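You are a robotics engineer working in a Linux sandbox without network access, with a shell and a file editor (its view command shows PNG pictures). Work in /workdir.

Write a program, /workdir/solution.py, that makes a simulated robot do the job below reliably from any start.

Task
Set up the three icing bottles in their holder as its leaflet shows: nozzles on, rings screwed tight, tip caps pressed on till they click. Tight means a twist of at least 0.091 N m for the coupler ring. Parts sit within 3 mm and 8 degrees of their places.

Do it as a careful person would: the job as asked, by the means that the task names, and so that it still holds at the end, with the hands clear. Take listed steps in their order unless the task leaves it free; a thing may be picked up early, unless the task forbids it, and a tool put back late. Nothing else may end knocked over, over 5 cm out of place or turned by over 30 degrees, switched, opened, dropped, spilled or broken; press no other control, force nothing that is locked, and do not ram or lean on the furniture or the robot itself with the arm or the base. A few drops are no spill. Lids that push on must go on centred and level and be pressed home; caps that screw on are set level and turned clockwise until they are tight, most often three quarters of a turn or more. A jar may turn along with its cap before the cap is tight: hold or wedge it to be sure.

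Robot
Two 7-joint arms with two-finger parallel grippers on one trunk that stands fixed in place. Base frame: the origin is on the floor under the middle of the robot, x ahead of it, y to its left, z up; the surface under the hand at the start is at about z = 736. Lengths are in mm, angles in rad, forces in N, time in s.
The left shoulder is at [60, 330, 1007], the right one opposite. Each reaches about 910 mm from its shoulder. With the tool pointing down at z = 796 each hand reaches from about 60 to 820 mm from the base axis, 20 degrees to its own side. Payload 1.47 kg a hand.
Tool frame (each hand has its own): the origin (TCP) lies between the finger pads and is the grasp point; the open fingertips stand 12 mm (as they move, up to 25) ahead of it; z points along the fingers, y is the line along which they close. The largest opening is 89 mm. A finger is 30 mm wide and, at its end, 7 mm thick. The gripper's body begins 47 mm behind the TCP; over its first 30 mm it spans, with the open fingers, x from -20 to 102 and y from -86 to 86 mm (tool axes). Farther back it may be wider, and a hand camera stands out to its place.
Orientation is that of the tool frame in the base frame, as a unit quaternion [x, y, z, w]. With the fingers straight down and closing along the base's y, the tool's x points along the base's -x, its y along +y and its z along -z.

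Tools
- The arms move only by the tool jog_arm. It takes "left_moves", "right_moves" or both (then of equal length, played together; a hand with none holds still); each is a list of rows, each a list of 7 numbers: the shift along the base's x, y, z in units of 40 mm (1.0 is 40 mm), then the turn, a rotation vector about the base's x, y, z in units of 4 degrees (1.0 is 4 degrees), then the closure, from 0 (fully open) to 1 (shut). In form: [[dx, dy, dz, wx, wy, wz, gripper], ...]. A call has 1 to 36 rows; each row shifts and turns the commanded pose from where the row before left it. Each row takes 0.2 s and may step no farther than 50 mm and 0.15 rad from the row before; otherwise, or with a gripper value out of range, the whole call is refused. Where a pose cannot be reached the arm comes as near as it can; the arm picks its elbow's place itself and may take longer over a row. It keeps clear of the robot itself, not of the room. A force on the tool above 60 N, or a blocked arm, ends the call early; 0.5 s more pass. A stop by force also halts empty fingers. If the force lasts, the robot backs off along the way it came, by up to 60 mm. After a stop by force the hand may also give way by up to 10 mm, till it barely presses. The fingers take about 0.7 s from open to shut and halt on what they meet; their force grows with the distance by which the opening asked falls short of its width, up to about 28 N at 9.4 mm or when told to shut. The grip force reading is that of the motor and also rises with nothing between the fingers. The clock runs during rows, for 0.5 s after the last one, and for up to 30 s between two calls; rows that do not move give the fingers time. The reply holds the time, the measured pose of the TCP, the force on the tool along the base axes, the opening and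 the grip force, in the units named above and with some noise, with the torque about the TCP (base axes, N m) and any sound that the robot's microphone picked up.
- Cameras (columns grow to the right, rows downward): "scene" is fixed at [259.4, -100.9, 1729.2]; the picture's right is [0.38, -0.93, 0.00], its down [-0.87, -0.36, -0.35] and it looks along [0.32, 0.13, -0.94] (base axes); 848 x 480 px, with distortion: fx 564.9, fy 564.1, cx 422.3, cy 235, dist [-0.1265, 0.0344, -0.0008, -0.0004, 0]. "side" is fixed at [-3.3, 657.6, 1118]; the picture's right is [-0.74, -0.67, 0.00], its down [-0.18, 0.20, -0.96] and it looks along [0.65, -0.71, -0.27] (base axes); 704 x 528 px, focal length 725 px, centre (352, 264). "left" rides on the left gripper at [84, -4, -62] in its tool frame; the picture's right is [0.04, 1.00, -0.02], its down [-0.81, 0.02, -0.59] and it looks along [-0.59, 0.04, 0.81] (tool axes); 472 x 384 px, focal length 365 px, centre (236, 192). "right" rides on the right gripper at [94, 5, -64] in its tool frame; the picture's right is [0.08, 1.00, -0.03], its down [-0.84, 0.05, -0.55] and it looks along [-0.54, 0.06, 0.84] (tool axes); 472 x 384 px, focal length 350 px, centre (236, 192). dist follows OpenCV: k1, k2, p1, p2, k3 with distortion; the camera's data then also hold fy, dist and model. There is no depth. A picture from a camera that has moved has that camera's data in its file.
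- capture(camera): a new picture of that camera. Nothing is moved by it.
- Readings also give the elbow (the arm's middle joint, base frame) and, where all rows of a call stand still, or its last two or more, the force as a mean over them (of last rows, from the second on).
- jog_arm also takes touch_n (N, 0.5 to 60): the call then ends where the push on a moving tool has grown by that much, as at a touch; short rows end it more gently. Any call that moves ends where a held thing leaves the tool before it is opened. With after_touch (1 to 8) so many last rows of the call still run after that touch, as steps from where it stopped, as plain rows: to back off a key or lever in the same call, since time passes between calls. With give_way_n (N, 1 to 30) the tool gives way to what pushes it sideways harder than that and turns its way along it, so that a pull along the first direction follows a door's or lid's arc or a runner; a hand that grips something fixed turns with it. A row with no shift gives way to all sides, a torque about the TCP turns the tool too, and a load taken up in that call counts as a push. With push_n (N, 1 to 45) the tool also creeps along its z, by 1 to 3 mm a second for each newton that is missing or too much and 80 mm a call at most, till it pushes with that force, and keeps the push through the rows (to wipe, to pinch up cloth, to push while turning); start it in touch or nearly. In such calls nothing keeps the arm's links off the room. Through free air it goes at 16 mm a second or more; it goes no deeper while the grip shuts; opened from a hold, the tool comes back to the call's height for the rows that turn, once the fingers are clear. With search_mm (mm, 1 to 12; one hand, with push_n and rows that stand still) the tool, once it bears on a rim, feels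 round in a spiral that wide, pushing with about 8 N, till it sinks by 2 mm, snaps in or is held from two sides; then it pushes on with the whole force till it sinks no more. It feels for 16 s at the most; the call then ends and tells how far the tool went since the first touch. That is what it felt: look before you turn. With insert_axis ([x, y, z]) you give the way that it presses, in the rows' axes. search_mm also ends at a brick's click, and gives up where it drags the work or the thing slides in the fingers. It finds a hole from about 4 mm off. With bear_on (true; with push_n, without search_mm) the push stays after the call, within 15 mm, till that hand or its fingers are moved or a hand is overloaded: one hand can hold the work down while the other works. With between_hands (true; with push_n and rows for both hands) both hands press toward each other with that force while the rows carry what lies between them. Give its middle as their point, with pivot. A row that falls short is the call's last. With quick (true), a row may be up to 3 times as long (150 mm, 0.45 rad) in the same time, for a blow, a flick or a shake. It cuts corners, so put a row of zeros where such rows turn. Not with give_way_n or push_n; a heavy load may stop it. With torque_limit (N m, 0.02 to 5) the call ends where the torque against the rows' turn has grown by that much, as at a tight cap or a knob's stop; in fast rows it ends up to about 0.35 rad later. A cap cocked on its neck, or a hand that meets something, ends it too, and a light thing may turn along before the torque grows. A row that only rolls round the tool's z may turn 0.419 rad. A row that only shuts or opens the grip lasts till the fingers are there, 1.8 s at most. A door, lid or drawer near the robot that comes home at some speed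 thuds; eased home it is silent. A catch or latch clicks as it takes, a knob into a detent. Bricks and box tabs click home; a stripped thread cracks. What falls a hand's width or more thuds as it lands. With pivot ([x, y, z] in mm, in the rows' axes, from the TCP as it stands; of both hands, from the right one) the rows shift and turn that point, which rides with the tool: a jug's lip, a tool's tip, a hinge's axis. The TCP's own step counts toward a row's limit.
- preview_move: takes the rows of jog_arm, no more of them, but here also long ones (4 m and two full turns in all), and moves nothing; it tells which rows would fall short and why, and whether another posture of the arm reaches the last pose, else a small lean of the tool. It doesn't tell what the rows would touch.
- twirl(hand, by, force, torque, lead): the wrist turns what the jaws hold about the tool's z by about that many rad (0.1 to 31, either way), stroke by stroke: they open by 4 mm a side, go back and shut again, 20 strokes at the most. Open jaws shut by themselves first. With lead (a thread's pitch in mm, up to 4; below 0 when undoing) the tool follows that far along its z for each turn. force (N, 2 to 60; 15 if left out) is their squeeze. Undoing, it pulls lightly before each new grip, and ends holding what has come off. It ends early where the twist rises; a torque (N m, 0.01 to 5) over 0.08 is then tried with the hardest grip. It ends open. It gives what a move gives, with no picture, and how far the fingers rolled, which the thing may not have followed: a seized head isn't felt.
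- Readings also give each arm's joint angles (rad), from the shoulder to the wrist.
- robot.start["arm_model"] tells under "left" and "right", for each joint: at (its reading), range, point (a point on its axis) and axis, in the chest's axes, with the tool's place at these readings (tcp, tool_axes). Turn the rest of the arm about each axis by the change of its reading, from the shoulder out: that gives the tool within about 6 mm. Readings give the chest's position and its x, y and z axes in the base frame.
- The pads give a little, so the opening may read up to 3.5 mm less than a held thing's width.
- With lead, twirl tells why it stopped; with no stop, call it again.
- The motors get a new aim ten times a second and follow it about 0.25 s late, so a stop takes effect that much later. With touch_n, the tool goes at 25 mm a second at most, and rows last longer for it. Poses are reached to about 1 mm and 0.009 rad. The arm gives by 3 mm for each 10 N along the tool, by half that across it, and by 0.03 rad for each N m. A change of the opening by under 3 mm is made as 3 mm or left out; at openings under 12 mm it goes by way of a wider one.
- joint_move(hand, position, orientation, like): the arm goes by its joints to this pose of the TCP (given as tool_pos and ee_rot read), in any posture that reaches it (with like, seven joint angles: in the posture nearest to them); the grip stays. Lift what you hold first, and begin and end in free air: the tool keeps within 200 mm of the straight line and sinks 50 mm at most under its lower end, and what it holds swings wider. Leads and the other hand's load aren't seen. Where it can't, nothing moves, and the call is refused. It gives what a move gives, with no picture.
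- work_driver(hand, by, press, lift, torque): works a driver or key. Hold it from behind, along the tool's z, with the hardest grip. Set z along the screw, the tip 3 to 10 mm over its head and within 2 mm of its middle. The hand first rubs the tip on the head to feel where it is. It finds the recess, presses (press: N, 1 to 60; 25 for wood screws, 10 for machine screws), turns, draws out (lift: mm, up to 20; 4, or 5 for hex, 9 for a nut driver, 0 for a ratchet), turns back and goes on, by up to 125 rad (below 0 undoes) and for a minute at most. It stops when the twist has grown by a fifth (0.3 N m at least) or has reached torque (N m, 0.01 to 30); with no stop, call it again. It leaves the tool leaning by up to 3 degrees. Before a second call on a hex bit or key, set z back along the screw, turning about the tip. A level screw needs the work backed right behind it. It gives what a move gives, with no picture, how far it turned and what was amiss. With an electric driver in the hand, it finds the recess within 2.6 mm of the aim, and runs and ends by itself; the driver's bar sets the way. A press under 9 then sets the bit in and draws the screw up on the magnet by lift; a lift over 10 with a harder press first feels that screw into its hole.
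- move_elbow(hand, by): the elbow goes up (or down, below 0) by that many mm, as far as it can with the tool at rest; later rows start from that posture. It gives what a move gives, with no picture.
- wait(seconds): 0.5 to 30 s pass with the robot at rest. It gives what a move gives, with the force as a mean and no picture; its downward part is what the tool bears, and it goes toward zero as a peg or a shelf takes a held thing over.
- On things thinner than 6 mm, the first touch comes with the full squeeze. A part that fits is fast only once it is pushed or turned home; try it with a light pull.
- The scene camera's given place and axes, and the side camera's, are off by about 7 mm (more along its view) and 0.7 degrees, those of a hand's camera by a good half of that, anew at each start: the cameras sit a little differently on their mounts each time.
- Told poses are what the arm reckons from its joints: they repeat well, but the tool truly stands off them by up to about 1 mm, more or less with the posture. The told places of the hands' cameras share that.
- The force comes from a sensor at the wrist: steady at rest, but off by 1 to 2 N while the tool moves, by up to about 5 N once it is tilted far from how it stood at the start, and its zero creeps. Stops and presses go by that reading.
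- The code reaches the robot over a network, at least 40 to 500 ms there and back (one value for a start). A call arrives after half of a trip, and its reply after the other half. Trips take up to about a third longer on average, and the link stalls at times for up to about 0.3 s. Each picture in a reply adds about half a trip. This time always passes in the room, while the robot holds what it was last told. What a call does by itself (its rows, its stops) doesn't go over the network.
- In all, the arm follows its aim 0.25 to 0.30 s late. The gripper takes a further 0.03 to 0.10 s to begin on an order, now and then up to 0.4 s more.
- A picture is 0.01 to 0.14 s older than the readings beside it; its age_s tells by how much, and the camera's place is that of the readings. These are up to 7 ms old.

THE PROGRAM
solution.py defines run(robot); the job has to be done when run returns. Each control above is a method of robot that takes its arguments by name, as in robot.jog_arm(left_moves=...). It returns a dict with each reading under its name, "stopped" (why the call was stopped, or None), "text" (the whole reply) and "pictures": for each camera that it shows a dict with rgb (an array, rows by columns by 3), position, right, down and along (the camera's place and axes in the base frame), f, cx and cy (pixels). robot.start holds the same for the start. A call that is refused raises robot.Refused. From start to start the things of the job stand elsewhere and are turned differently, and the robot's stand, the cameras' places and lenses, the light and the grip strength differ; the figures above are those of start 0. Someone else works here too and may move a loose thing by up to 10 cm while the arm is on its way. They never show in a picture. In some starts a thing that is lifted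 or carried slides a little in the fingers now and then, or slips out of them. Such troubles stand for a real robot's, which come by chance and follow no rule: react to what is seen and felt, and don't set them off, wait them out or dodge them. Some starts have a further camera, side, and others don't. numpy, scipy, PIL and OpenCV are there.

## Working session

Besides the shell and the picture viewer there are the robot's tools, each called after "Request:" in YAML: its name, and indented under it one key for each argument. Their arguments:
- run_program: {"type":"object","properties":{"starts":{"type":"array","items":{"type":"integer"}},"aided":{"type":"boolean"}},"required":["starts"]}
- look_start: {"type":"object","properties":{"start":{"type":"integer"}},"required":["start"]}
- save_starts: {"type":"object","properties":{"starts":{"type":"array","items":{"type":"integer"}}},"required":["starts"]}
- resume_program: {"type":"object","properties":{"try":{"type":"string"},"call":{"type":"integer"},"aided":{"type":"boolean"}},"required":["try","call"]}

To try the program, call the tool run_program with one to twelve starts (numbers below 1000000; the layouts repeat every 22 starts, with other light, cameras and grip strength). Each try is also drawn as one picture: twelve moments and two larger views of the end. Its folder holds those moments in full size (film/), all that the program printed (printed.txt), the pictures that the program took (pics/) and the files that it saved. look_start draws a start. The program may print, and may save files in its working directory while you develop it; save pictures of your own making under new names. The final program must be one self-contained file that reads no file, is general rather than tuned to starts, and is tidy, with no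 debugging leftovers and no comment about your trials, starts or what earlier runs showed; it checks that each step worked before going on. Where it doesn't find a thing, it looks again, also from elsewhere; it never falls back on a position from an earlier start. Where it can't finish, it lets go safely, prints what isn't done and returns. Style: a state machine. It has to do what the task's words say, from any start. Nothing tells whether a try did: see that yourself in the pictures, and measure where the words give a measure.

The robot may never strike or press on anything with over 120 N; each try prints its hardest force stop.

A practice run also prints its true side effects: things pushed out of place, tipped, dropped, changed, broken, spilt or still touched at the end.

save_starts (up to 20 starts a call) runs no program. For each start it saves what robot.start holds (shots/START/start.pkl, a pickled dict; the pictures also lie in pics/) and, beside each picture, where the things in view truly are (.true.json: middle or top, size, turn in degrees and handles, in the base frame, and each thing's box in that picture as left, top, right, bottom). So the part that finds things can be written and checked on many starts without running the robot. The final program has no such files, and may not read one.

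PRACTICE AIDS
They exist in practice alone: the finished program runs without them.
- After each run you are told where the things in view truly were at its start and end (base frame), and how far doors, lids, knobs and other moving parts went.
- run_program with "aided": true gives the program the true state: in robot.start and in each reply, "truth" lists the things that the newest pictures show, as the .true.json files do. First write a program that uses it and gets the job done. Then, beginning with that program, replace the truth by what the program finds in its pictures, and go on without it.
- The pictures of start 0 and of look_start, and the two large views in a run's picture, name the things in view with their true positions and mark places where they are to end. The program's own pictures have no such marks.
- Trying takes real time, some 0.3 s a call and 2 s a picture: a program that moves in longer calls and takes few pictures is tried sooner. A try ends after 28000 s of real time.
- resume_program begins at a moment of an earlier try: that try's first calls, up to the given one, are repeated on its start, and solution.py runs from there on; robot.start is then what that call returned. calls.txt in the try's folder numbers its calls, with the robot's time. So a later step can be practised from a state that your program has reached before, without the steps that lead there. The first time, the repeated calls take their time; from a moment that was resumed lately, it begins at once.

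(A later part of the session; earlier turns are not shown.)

```bash
cd /workdir; sed -n 1,520p solution.py
```

```text
"""Sets up three icing bottles in their holder, as the leaflet shows.

Things are found by matching their shapes to the edges in the cameras' pictures. The job is a state machine:

    overview -> calibrate -> read -> search -> choose
    choose -> take -> put_on -> check -> choose        sets a bottle, nozzle, ring or cap in its place
    choose -> screw | click -> check -> choose         makes a ring or a cap fast
    choose -> take -> put_aside | nudge -> choose      turns or shifts a part that lies badly
    choose -> search | study | relocate -> choose      finds what has been moved or dropped
    choose -> comb -> choose                           sweeps out what has fallen between two bottles
    choose -> inspect -> finish

A step that does not work raises a Setback, which leads to the state recover.
Poses are 4 x 4 matrices in the base frame, lengths are in mm, and angles other than the joints' are in degrees.
"""

import itertools
from collections import Counter
from contextlib import suppress
from dataclasses import dataclass, field, replace
from enum import IntEnum
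from functools import cached_property

import cv2
import numpy as np
from numpy.linalg import inv, norm
from scipy.spatial import ConvexHull, cKDTree
from scipy.spatial.transform import Rotation

# ---------------------------------------------------------------------------------------------
# Geometry
# ---------------------------------------------------------------------------------------------

UP = np.array([0.0, 0.0, 1.0])


def unit(vector):
    vector = np.asarray(vector, float)
    return vector / (norm(vector, axis=-1, keepdims=True) + 1e-12)


def shift(x=0.0, y=0.0, z=0.0):
    pose = np.eye(4)
    pose[:3, 3] = x, y, z
    return pose


def turn(x=0.0, y=0.0, z=0.0):
    """The turn by a rotation vector, given in degrees."""
    pose = np.eye(4)
    pose[:3, :3] = cv2.Rodrigues(np.radians(np.array([x, y, z], float)))[0]
    return pose


def moved(pose, step, pivot):
    """The pose after a turn by step[3:] about the pivot and a shift by step[:3]."""
    return shift(*(pivot + step[:3])) @ turn(*step[3:]) @ shift(*-pivot) @ pose


def apply(pose, points):
    return np.asarray(points, float) @ pose[:3, :3].T + pose[:3, 3]


def bearing(vector):
    return np.degrees(np.arctan2(vector[1], vector[0]))


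def wrap(angle, period=360.0):
    return (angle + period / 2) % period - period / 2


def angle_between(a, b):
    return np.degrees(np.arccos(np.clip(np.sum(unit(a) * unit(b), axis=-1), -1, 1)))


def swing(a, b):
    """The shortest rotation vector that takes direction a to direction b."""
    axis = np.cross(a, b)
    if norm(axis) < 1e-9:
        axis = np.cross(a, np.roll(a, 1) + [0.1, 0.2, 0.3])
    return unit(axis) * angle_between(a, b)


def difference(a, b):
    """The shift and the rotation vector, in base axes, that lead from pose a to pose b."""
    rotation = Rotation.from_matrix(b[:3, :3] @ a[:3, :3].T).as_rotvec(degrees=True)
    return np.concatenate([b[:3, 3] - a[:3, 3], rotation])


def distance(a, b):
    return float(norm(np.asarray(a) - b))


def pointing(azimuth, lean=0.0):
    """A tool with its camera towards the azimuth and its fingers leaning that way from straight down."""
    return turn(z=azimuth) @ turn(y=-lean) @ turn(x=180)


def near(a, b, length, angle):
    """Whether two poses lie within this length and angle of each other."""
    change = difference(a, b)
    return norm(change[:3]) < length and norm(change[3:]) < angle


def lattice(low, high, spacing):
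    """Points that fill a box, its faces included."""
    ranges = [np.linspace(a, b, int(np.ceil((b - a) / spacing)) + 1) for a, b in zip(low, high)]
    return np.stack(np.meshgrid(*ranges, indexing="ij"), axis=-1).reshape(-1, len(ranges))


def lathe(profile, sides=24):
    """The corners of a round body with the given (radius, height) profile."""
    angles = np.arange(sides) * 2 * np.pi / sides
    ring = np.column_stack([np.cos(angles), np.sin(angles), np.zeros(sides)]) * (1 + 3.3 / sides ** 2)
    return np.vstack([ring * radius + UP * height for radius, height in profile])


def cuboid(low, high):
    return np.array(list(itertools.product(*zip(low, high))), float)


def rounded_cuboid(half_width, height, radius):
    ball = unit([d for d in itertools.product((0, 0.45, 1), repeat=3) if max(d) == 1])
    corner = ball * radius + [half_width - radius, half_width - radius, height / 2 - radius]
    return np.vstack([corner * signs for signs in cuboid([-1] * 3, [1] * 3)]) + UP * height / 2


def rectangle(half_x, half_y):
    return np.array([[-1, -1, 0], [1, -1, 0], [1, 1, 0], [-1, 1, 0]]) * [half_x, half_y, 0.0]


# ---------------------------------------------------------------------------------------------
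# Shapes
# ---------------------------------------------------------------------------------------------

class Solid:
    """A union of convex pieces, with the lines that a camera can see of it.

    Marks and hollows are closed lines on its faces, counterclockwise as seen from outside.
    A hollow is darker than its rim. A dark solid shows only its outline.
    """

    def __init__(self, pieces, marks=(), hollows=(), spacing=1.0, dark=False):
        hulls = [ConvexHull(piece) for piece in pieces]
        self.pieces, self.corners = pieces, np.vstack(pieces)
        self.middle = (self.corners.min(0) + self.corners.max(0)) / 2
        self.radius = norm(self.corners - self.middle, axis=1).max()
        self.planes = [np.unique(hull.equations.round(5), axis=0) for hull in hulls]
        self.skins = [self.skin(piece, planes, 2.5 * spacing) for piece, planes in zip(pieces, self.planes)]
        groups = [self.hull_lines(hull) for hull in hulls] + [self.loop_lines(loop) for loop in marks]
        plain = sum(map(len, groups))
        lines = np.vstack(groups + [self.loop_lines(loop) for loop in hollows])
        ends = np.cumsum(norm(lines[:, 1] - lines[:, 0], axis=1))
        stations = np.arange(spacing / 2, ends[-1], spacing)
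        index = np.searchsorted(ends, stations)
        self.tangents = unit(lines[index, 1] - lines[index, 0])
        self.points = lines[index, 1] - self.tangents * (ends[index] - stations)[:, None]
        self.sides = lines[index, 2:]
        bend = angle_between(self.sides[:, 0], self.sides[:, 1])
        self.sharp = (bend > (180 if dark else 50)) | (bend < 0.1)
        self.darkening = np.where((index >= plain)[:, None], np.cross(self.sides[:, 0], self.tangents),
                                  -self.sides.sum(1) * dark)

    @staticmethod
    def hull_lines(hull):
        """For each edge: its two ends and the normals of its two faces."""
        face, side = np.nonzero(hull.neighbors > np.arange(len(hull.neighbors))[:, None])
        ends = [hull.points[hull.simplices[face, (side + k) % 3]] for k in (1, 2)]
        normals = [hull.equations[f, :3] for f in (face, hull.neighbors[face, side])]
        return np.stack(ends + normals, axis=1)[angle_between(*normals) > 0.5]

    @staticmethod
    def loop_lines(loop):
        normal = np.broadcast_to(unit(np.cross(loop[1] - loop[0], loop[2] - loop[1])), loop.shape)
        return np.stack([loop, np.roll(loop, -1, axis=0), normal, normal], axis=1)

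    @staticmethod
    def skin(corners, planes, spacing):
        """Points spread over the surface of a convex piece."""
        points = lattice(corners.min(0), corners.max(0), spacing)
        heights = points @ planes[:, :3].T + planes[:, 3]
        height = heights.max(1)
        points -= planes[heights.argmax(1), :3] * height[:, None]
        return points[(height < 0.3 * spacing) & (height > -0.6 * spacing)]

    def hides(self, points, eye):
        hidden = np.zeros(len(points), bool)
        for planes in self.planes:
            rate = (eye - points) @ planes[:, :3].T + 1e-9
            crossing = -(points @ planes[:, :3].T + planes[:, 3] + 0.15) / rate
            enters = np.where(rate < 0, crossing, 0).max(1, initial=0)
            hidden |= enters < np.where(rate > 0, crossing, 1).min(1, initial=1)
        return hidden

    def outline(self, eye):
        """The numbers of the line points that show as edges."""
        facing = np.einsum("nsk,nk->ns", self.sides, eye - self.points) > 0
        index = np.flatnonzero((facing[:, 0] != facing[:, 1]) | (self.sharp & facing.any(1)))
        return index[~self.hides(self.points[index], eye)] if len(self.planes) > 1 else index


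@dataclass(eq=False)
class Thing:
    solid: Solid
    pose: np.ndarray
    size: np.ndarray = field(default_factory=lambda: np.ones(3))

    @property
    def frame(self):
        return self.pose * np.append(self.size, 1)

    @property
    def foot(self):
        return self.pose[:3, 3]

    @property
    def axis(self):
        return self.pose[:3, 2]

    @property
    def middle(self):
        return apply(self.frame, self.solid.middle)

    @property
    def corners(self):
        return apply(self.frame, self.solid.corners)

    @property
    def surface(self):
        return apply(self.frame, np.vstack(self.solid.skins + [self.solid.corners]))

    def at(self, pose):
        return replace(self, pose=pose)

    def turned(self, rotation):
        return self.at(moved(self.pose, np.append([0, 0, 0], rotation), self.middle))

    def swollen(self, by):
        """The thing, larger by about this much on every side."""
        larger = replace(self, size=self.size + 2 * by / np.ptp(self.solid.corners, axis=0))
        return larger.at(shift(*(self.middle - larger.middle)) @ self.pose)

    def hides(self, points, eye):
        local = inv(self.frame)
        points, eye = apply(local, points), apply(local, eye)
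        hidden = norm(np.cross(self.solid.middle - eye, unit(points - eye)), axis=1) < self.solid.radius
        if hidden.any():
            hidden[hidden] = self.solid.hides(points[hidden], eye)
        return hidden


def joined(things):
    """The things as one, in the first one's frame."""
    if len(things) == 1:
        return things[0]
    pieces = [apply(inv(things[0].frame) @ thing.frame, piece) for thing in things for piece in thing.solid.pieces]
    return Thing(Solid(pieces, spacing=1.4), things[0].pose, things[0].size)


SOCKETS = np.array([[k * 83.7, 7.33, 8.2] for k in (-1, 0, 1)])
GAPS = range(len(SOCKETS) - 1)
DOTS = np.array([[k * 83.7, -29.4, 34.8] for k in (-1, 0, 1)])
HOLDER = Solid([cuboid([-127.5, -43.75, 0], [127.5, 43.75, 34.8])],
               marks=[lathe([(9.17, 0)]) + dot for dot in DOTS],
               hollows=[rectangle(22.4, 22.4) + [x, y, 34.8] for x, y, _ in SOCKETS], spacing=2.5)
BOARD_HEIGHT = 8.0
BOARD = Solid([cuboid([-100, -100, 0], [100, 100, BOARD_HEIGHT])], spacing=2.5)
SHEET = turn(x=63)
PAPER = Solid([apply(SHEET, cuboid([-210, 0, -0.5], [210, 297, 0]))], spacing=6)
LEAFLET = Solid([np.vstack([PAPER.corners, [[-210, 193, 0], [210, 193, 0]]])], spacing=6)
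WALLS = np.vstack([lattice([-770, 210, 0], [770, 210, 500], 40)]  # where walls may stand, in the leaflet's frame
                  + [lattice([side, -1000, 0], [side, 210, 500], 40) for side in (-770, 770)])

BOTTLE = Solid([rounded_cuboid(21.3, 71.4, 5.9), lathe([(18.6, 70.5), (17.4, 75.8), (11.9, 81.9)]),
                lathe([(10.95, 81.5), (10.95, 94.7)]), lathe([(6.8, 94.4), (5.5, 104)])], spacing=1.6)
NOZZLE_TIPS = {"gold": [(4.9, 27), (3.0, 32.7)], "silver": [(4.4, 26), (1.25, 32.7)], "black": [(4.0, 27), (1.5, 32.7)]}
NOZZLES = {colour: Solid([lathe([(8.8, 0.8), (8.8, 8), (8.1, 14), (6.7, 20)] + tip), lathe([(11.07, 0), (11.07, 1.1)])],
                         hollows=[lathe([(7.7, 0)])[::-1]]) for colour, tip in NOZZLE_TIPS.items()}
RING = Solid([lathe([(15.45, 0), (15.45, 14.06), (14.7, 15.3)])],
             hollows=[lathe([(9.34, 15.3)]), lathe([(12.3, 0)])[::-1]])
CAP = Solid([lathe([(10.23, 0), (10.23, 13.5), (8.36, 18.1)])], hollows=[lathe([(7.4, 0)])[::-1]])

FINGER = Solid([cuboid([-15, 0, -24], [15, 7.16, 0])], dark=True)
FINGER_SHADE = Solid([np.vstack([cuboid([-16, 0.3, -60], [16, 8.5, 1]), cuboid([-17, 0.3, -60], [17, 26, -38])])],
                     spacing=9)


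def fingertip(opening):
    """How far the fingertips stand ahead of the TCP."""
    return np.sqrt(55 ** 2 - (opening / 2 - 9.1) ** 2) - 30.6


def fingers(solid, tool, opening):
    return [Thing(solid, tool @ turn(z=side) @ shift(0, opening / 2, fingertip(opening))) for side in (0, 180)]


# ---------------------------------------------------------------------------------------------
# The parts of the set. Lengths are those of a set of the usual size.
# ---------------------------------------------------------------------------------------------

@dataclass
class Shade:
    """A colour's usual tint against the table's, and how much it varies."""
    mean: tuple
    spread: tuple

    def misfit(self, tints):
        return (((tints - self.mean) / self.spread) ** 2).sum(-1)


TABLE_SHADE = Shade((-0.05, 0.01, 0.0), (0.35, 0.035, 0.04))
WOOD_SHADE = Shade((-0.15, 0.36, -0.27), (0.4, 0.085, 0.12))


@dataclass(eq=False)
class Kind:
    name: str
    solids: dict     # by colour
    shades: dict     # by colour
    tilts: tuple     # the tilts at which it can rest on a flat top
    width: float     # where it is gripped
    band: tuple      # the heights between which it may be gripped
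    lowest: float    # how far down the fingers may reach when it is set in its place
    seat: float      # the height of its foot over the bottle's, when it is just set down
    home: float      # the same, when it is fast
    depth: float     # how far it goes over or into what lies below
    slack: float     # how far short of its seat it may seem to stop
    square: bool = False
    flange: float = 0.0  # half the length over which a flange at its foot is wider than the grip

    def attitudes(self, odd):
        """The tilts and rolls in which it may rest. In the odd ones it leans on something or stands on its tip."""
        tilts = self.tilts + (25, 45, 65, 120, 150, 180) * odd
        return [(tilt, 0) for tilt in tilts] + list(itertools.product((35, 80), (30, 60))) * (odd and self.square)


BOTTLE_KIND = Kind(
    "bottle", dict.fromkeys(("pink", "blue", "green"), BOTTLE),
    {"pink": Shade((-0.1, 0.45, 0.14), (0.3, 0.1, 0.1)), "blue": Shade((-0.05, 0.0, 0.16), (0.3, 0.07, 0.06)),
     "green": Shade((-0.15, -0.04, -0.22), (0.3, 0.07, 0.07))},
    tilts=(0, 90), width=42.6, band=(38, 62), lowest=32, seat=0, home=0, depth=27, slack=10, square=True)
NOZZLE_KIND = Kind(
    "nozzle", NOZZLES,
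    {"gold": Shade((-0.7, 0.45, -0.8), (0.3, 0.16, 0.25)), "black": Shade((-1.2, 0.16, -0.05), (0.25, 0.14, 0.1)),
     "silver": Shade((-0.4, 0.18, -0.12), (0.2, 0.12, 0.12))},
    tilts=(0, 102), width=17.6, band=(5, 12), lowest=-4, seat=95, home=95, depth=9, slack=4.5, flange=7)
RING_KIND = Kind(
    "ring", {"white": RING}, {"white": Shade((0.05, 0.15, 0.03), (0.3, 0.055, 0.06))},
    tilts=(0, 90, 180), width=31.0, band=(3, 13), lowest=-4, seat=89.6, home=84, depth=38, slack=9.5)
CAP_KIND = Kind(
    "cap", dict.fromkeys(("pink", "blue", "green"), CAP),
    {"pink": Shade((-0.42, 0.8, 0.35), (0.35, 0.16, 0.17)), "blue": Shade((-0.55, -0.22, 0.46), (0.35, 0.13, 0.11)),
     "green": Shade((-0.67, -0.47, -0.5), (0.35, 0.16, 0.15))},
    tilts=(0, 90, 116, 180), width=20.4, band=(3, 13), lowest=-9, seat=115, home=113.6, depth=13, slack=4.5)


@dataclass(eq=False)
class Part(Thing):
    kind: Kind = None
    colour: str = ""
    doubtful: bool = False  # whether it needs a closer look to tell how it lies
    searches: int = 14      # how often it will still be looked for
    attempts: int = 0       # how often the fingers have gone for it in vain
    phantoms: tuple = ()    # the places at which it seemed to be until a closer look

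    def __str__(self):
        return f"{self.colour} {self.kind.name}"

    @property
    def tilt(self):
        return angle_between(self.axis, UP)

    @property
    def clarity(self):
        """How well its outline shows. Polished silver mirrors what it lies on."""
        return 0.8 if self.colour == "silver" else 1.0

    def resting(self, place, attitude):
        """The part in this attitude, with its middle over the place and its lowest point at the place's height."""
        turned = self.at(attitude)
        return self.at(shift(*(place - np.append(turned.middle[:2], turned.corners[:, 2].min()))) @ attitude)


# ---------------------------------------------------------------------------------------------
# Pictures, and matching shapes to them
# ---------------------------------------------------------------------------------------------

DIRECTIONS = 12
BORDER = 160


@dataclass(eq=False)
class Camera:
    """What has been learnt of a camera: how it sits off its told place, and how it shows the table."""
    mount: np.ndarray = field(default_factory=lambda: np.eye(4))
    table: np.ndarray = None


class View:
    """One picture, with the place that it was taken from."""

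    def __init__(self, camera, picture, tool=None, opening=None):
        self.camera, self.tool, self.opening = camera, tool, opening
        self.focal = picture["f"]
        self.centre = np.array([picture["cx"], picture["cy"]]) - 0.5
        self.told = shift(*picture["position"])
        axes = np.column_stack([picture[name] for name in ("right", "down", "along")])
        self.told[:3, :3] = Rotation.from_matrix(axes).as_matrix()
        rgb = np.asarray(picture["rgb"], np.float32)
        if picture.get("dist") is not None:
            lens, ideal = (np.array([[self.focal, 0, self.centre[0]], [0, fy, self.centre[1]], [0, 0, 1]])
                           for fy in (picture["fy"], self.focal))
            distortion = np.array(picture["dist"])
            maps = cv2.initUndistortRectifyMap(lens, distortion, None, ideal, rgb.shape[1::-1], cv2.CV_32F)
            rgb = cv2.remap(rgb, *maps, cv2.INTER_CUBIC, borderMode=cv2.BORDER_REPLICATE)
        self.image = cv2.GaussianBlur(rgb, (0, 0), 0.7)
        self.screens = [] if tool is None else fingers(FINGER_SHADE, tool, opening)

    @property
    def pose(self):
        return self.told @ self.camera.mount

    @property
    def eye(self):
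        return self.pose[:3, 3]

    def project(self, points):
        local = apply(inv(self.pose), points)
        return local[..., :2] / np.maximum(local[..., 2:], 1) * self.focal + self.centre

    def rays(self, pixels):
        return np.insert((np.asarray(pixels, float) - self.centre) / self.focal, 2, 1, axis=-1) @ self.pose[:3, :3].T

    def onto(self, pixels, height):
        """The points at this height that the pixels show."""
        rays = self.rays(pixels)
        return self.eye + rays * (height - self.eye[2]) / np.minimum(rays[..., 2:], -1e-3)

    def shows(self, points, blockers=(), margin=3):
        pixels = self.project(points)
        shown = ((pixels > margin) & (pixels < np.array(self.image.shape[1::-1]) - 1 - margin)).all(1)
        for blocker in blockers:
            shown[shown] = ~blocker.hides(points[shown], self.eye)
        return shown

    def colours(self, points):
        return sample(self.image, self.project(points))

    def tints(self, points):
        return tint(self.colours(points)) - self.camera.table

    @cached_property
    def slopes(self):
        """The colour's slopes to the right and downward. Hue counts more than brightness, which shadows change."""
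        vivid = 2 * self.image - 1.4 * self.image.mean(2, keepdims=True)
        return np.dstack([cv2.Sobel(vivid, -1, *order, scale=1 / 8) for order in ((1, 0), (0, 1))])

    @cached_property
    def contrast(self):
        """For each pixel, the strength of the colour step and the direction across it."""
        steps = ((self.slopes[..., :3] + 1j * self.slopes[..., 3:]) ** 2).sum(2)
        return np.sqrt(np.abs(steps)), np.angle(steps) / 2

    @cached_property
    def grain(self):
        return float(np.median(self.contrast[0]))

    def certainty(self, strength):
        """How surely a colour step of this strength is an edge, from 0 to 1."""
        return np.clip((strength - 2 * self.grain - 0.5) / (2 * self.grain + 3), 0, 1)

    @cached_property
    def edges(self):
        """For each direction, a map of how near an edge of that direction is. The maps have a border."""
        strength, angle = self.contrast
        pixels = np.dstack(np.indices(strength.shape)[::-1])
        across = np.dstack([np.cos(angle), np.sin(angle)])
        crest = (strength >= sample(strength, pixels + across)) & (strength >= sample(strength, pixels - across))
        thin = self.certainty(strength) * crest
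        maps = []
        for k in range(DIRECTIONS):
            close = (thin * np.clip(6 * np.cos(angle - k * np.pi / DIRECTIONS) ** 2 - 4.6, 0, 1)).astype(np.float32)
            for fading, shape in ((0.9, cv2.MORPH_CROSS), (0.6, cv2.MORPH_RECT), (0.4, cv2.MORPH_CROSS)):
                close = np.maximum(close, fading * cv2.dilate(close, cv2.getStructuringElement(shape, (3, 3))))
            maps.append(np.pad(close * 255, BORDER).astype(np.uint8))
        return np.array(maps)

    @cached_property
    def roundness(self):
        """A map of where edges of all directions lie close together, as they do around a small thing."""
        inner = self.edges[:, BORDER:-BORDER, BORDER:-BORDER]
        maps = [cv2.boxFilter(edges, cv2.CV_32F, (self.window,) * 2) for edges in inner]
        return np.sort(maps, axis=0)[:DIRECTIONS * 2 // 3].mean(0) / 255

    @property
    def window(self):
        return 19 if self.tool is None else 39

    @cached_property
    def background(self):
        """Each pixel's tint, and how likely the table or wood is to have it."""
        tints = tint(self.image) - self.camera.table
        return tints, np.exp(-TABLE_SHADE.misfit(tints) / 2) + np.exp(-WOOD_SHADE.misfit(tints) / 2) + 0.02

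    def share(self, shade):
        """A map of how much of each pixel's neighbourhood has this shade."""
        tints, background = self.background
        likely = np.exp(-shade.misfit(tints) / 2)
        return cv2.GaussianBlur((likely / (likely + background)).astype(np.float32), (0, 0), self.window / 6)

    def lines(self, thing, blockers=None):
        """A thing's edge points, how their pixels move across the edge when they move, and their darker side."""
        solid, frame, pose = thing.solid, thing.frame, self.pose
        index = solid.outline(apply(inv(frame), self.eye))
        if blockers is not None:
            index = index[self.shows(apply(frame, solid.points[index]), blockers)]
        points = apply(frame, solid.points[index])
        across = np.cross(self.eye - points, solid.tangents[index] @ frame[:3, :3].T)
        depth = (points - self.eye) @ pose[:3, 2]
        rates = across * (self.focal / (depth * norm(across @ pose[:3, :2], axis=1) + 1e-9))[:, None]
```

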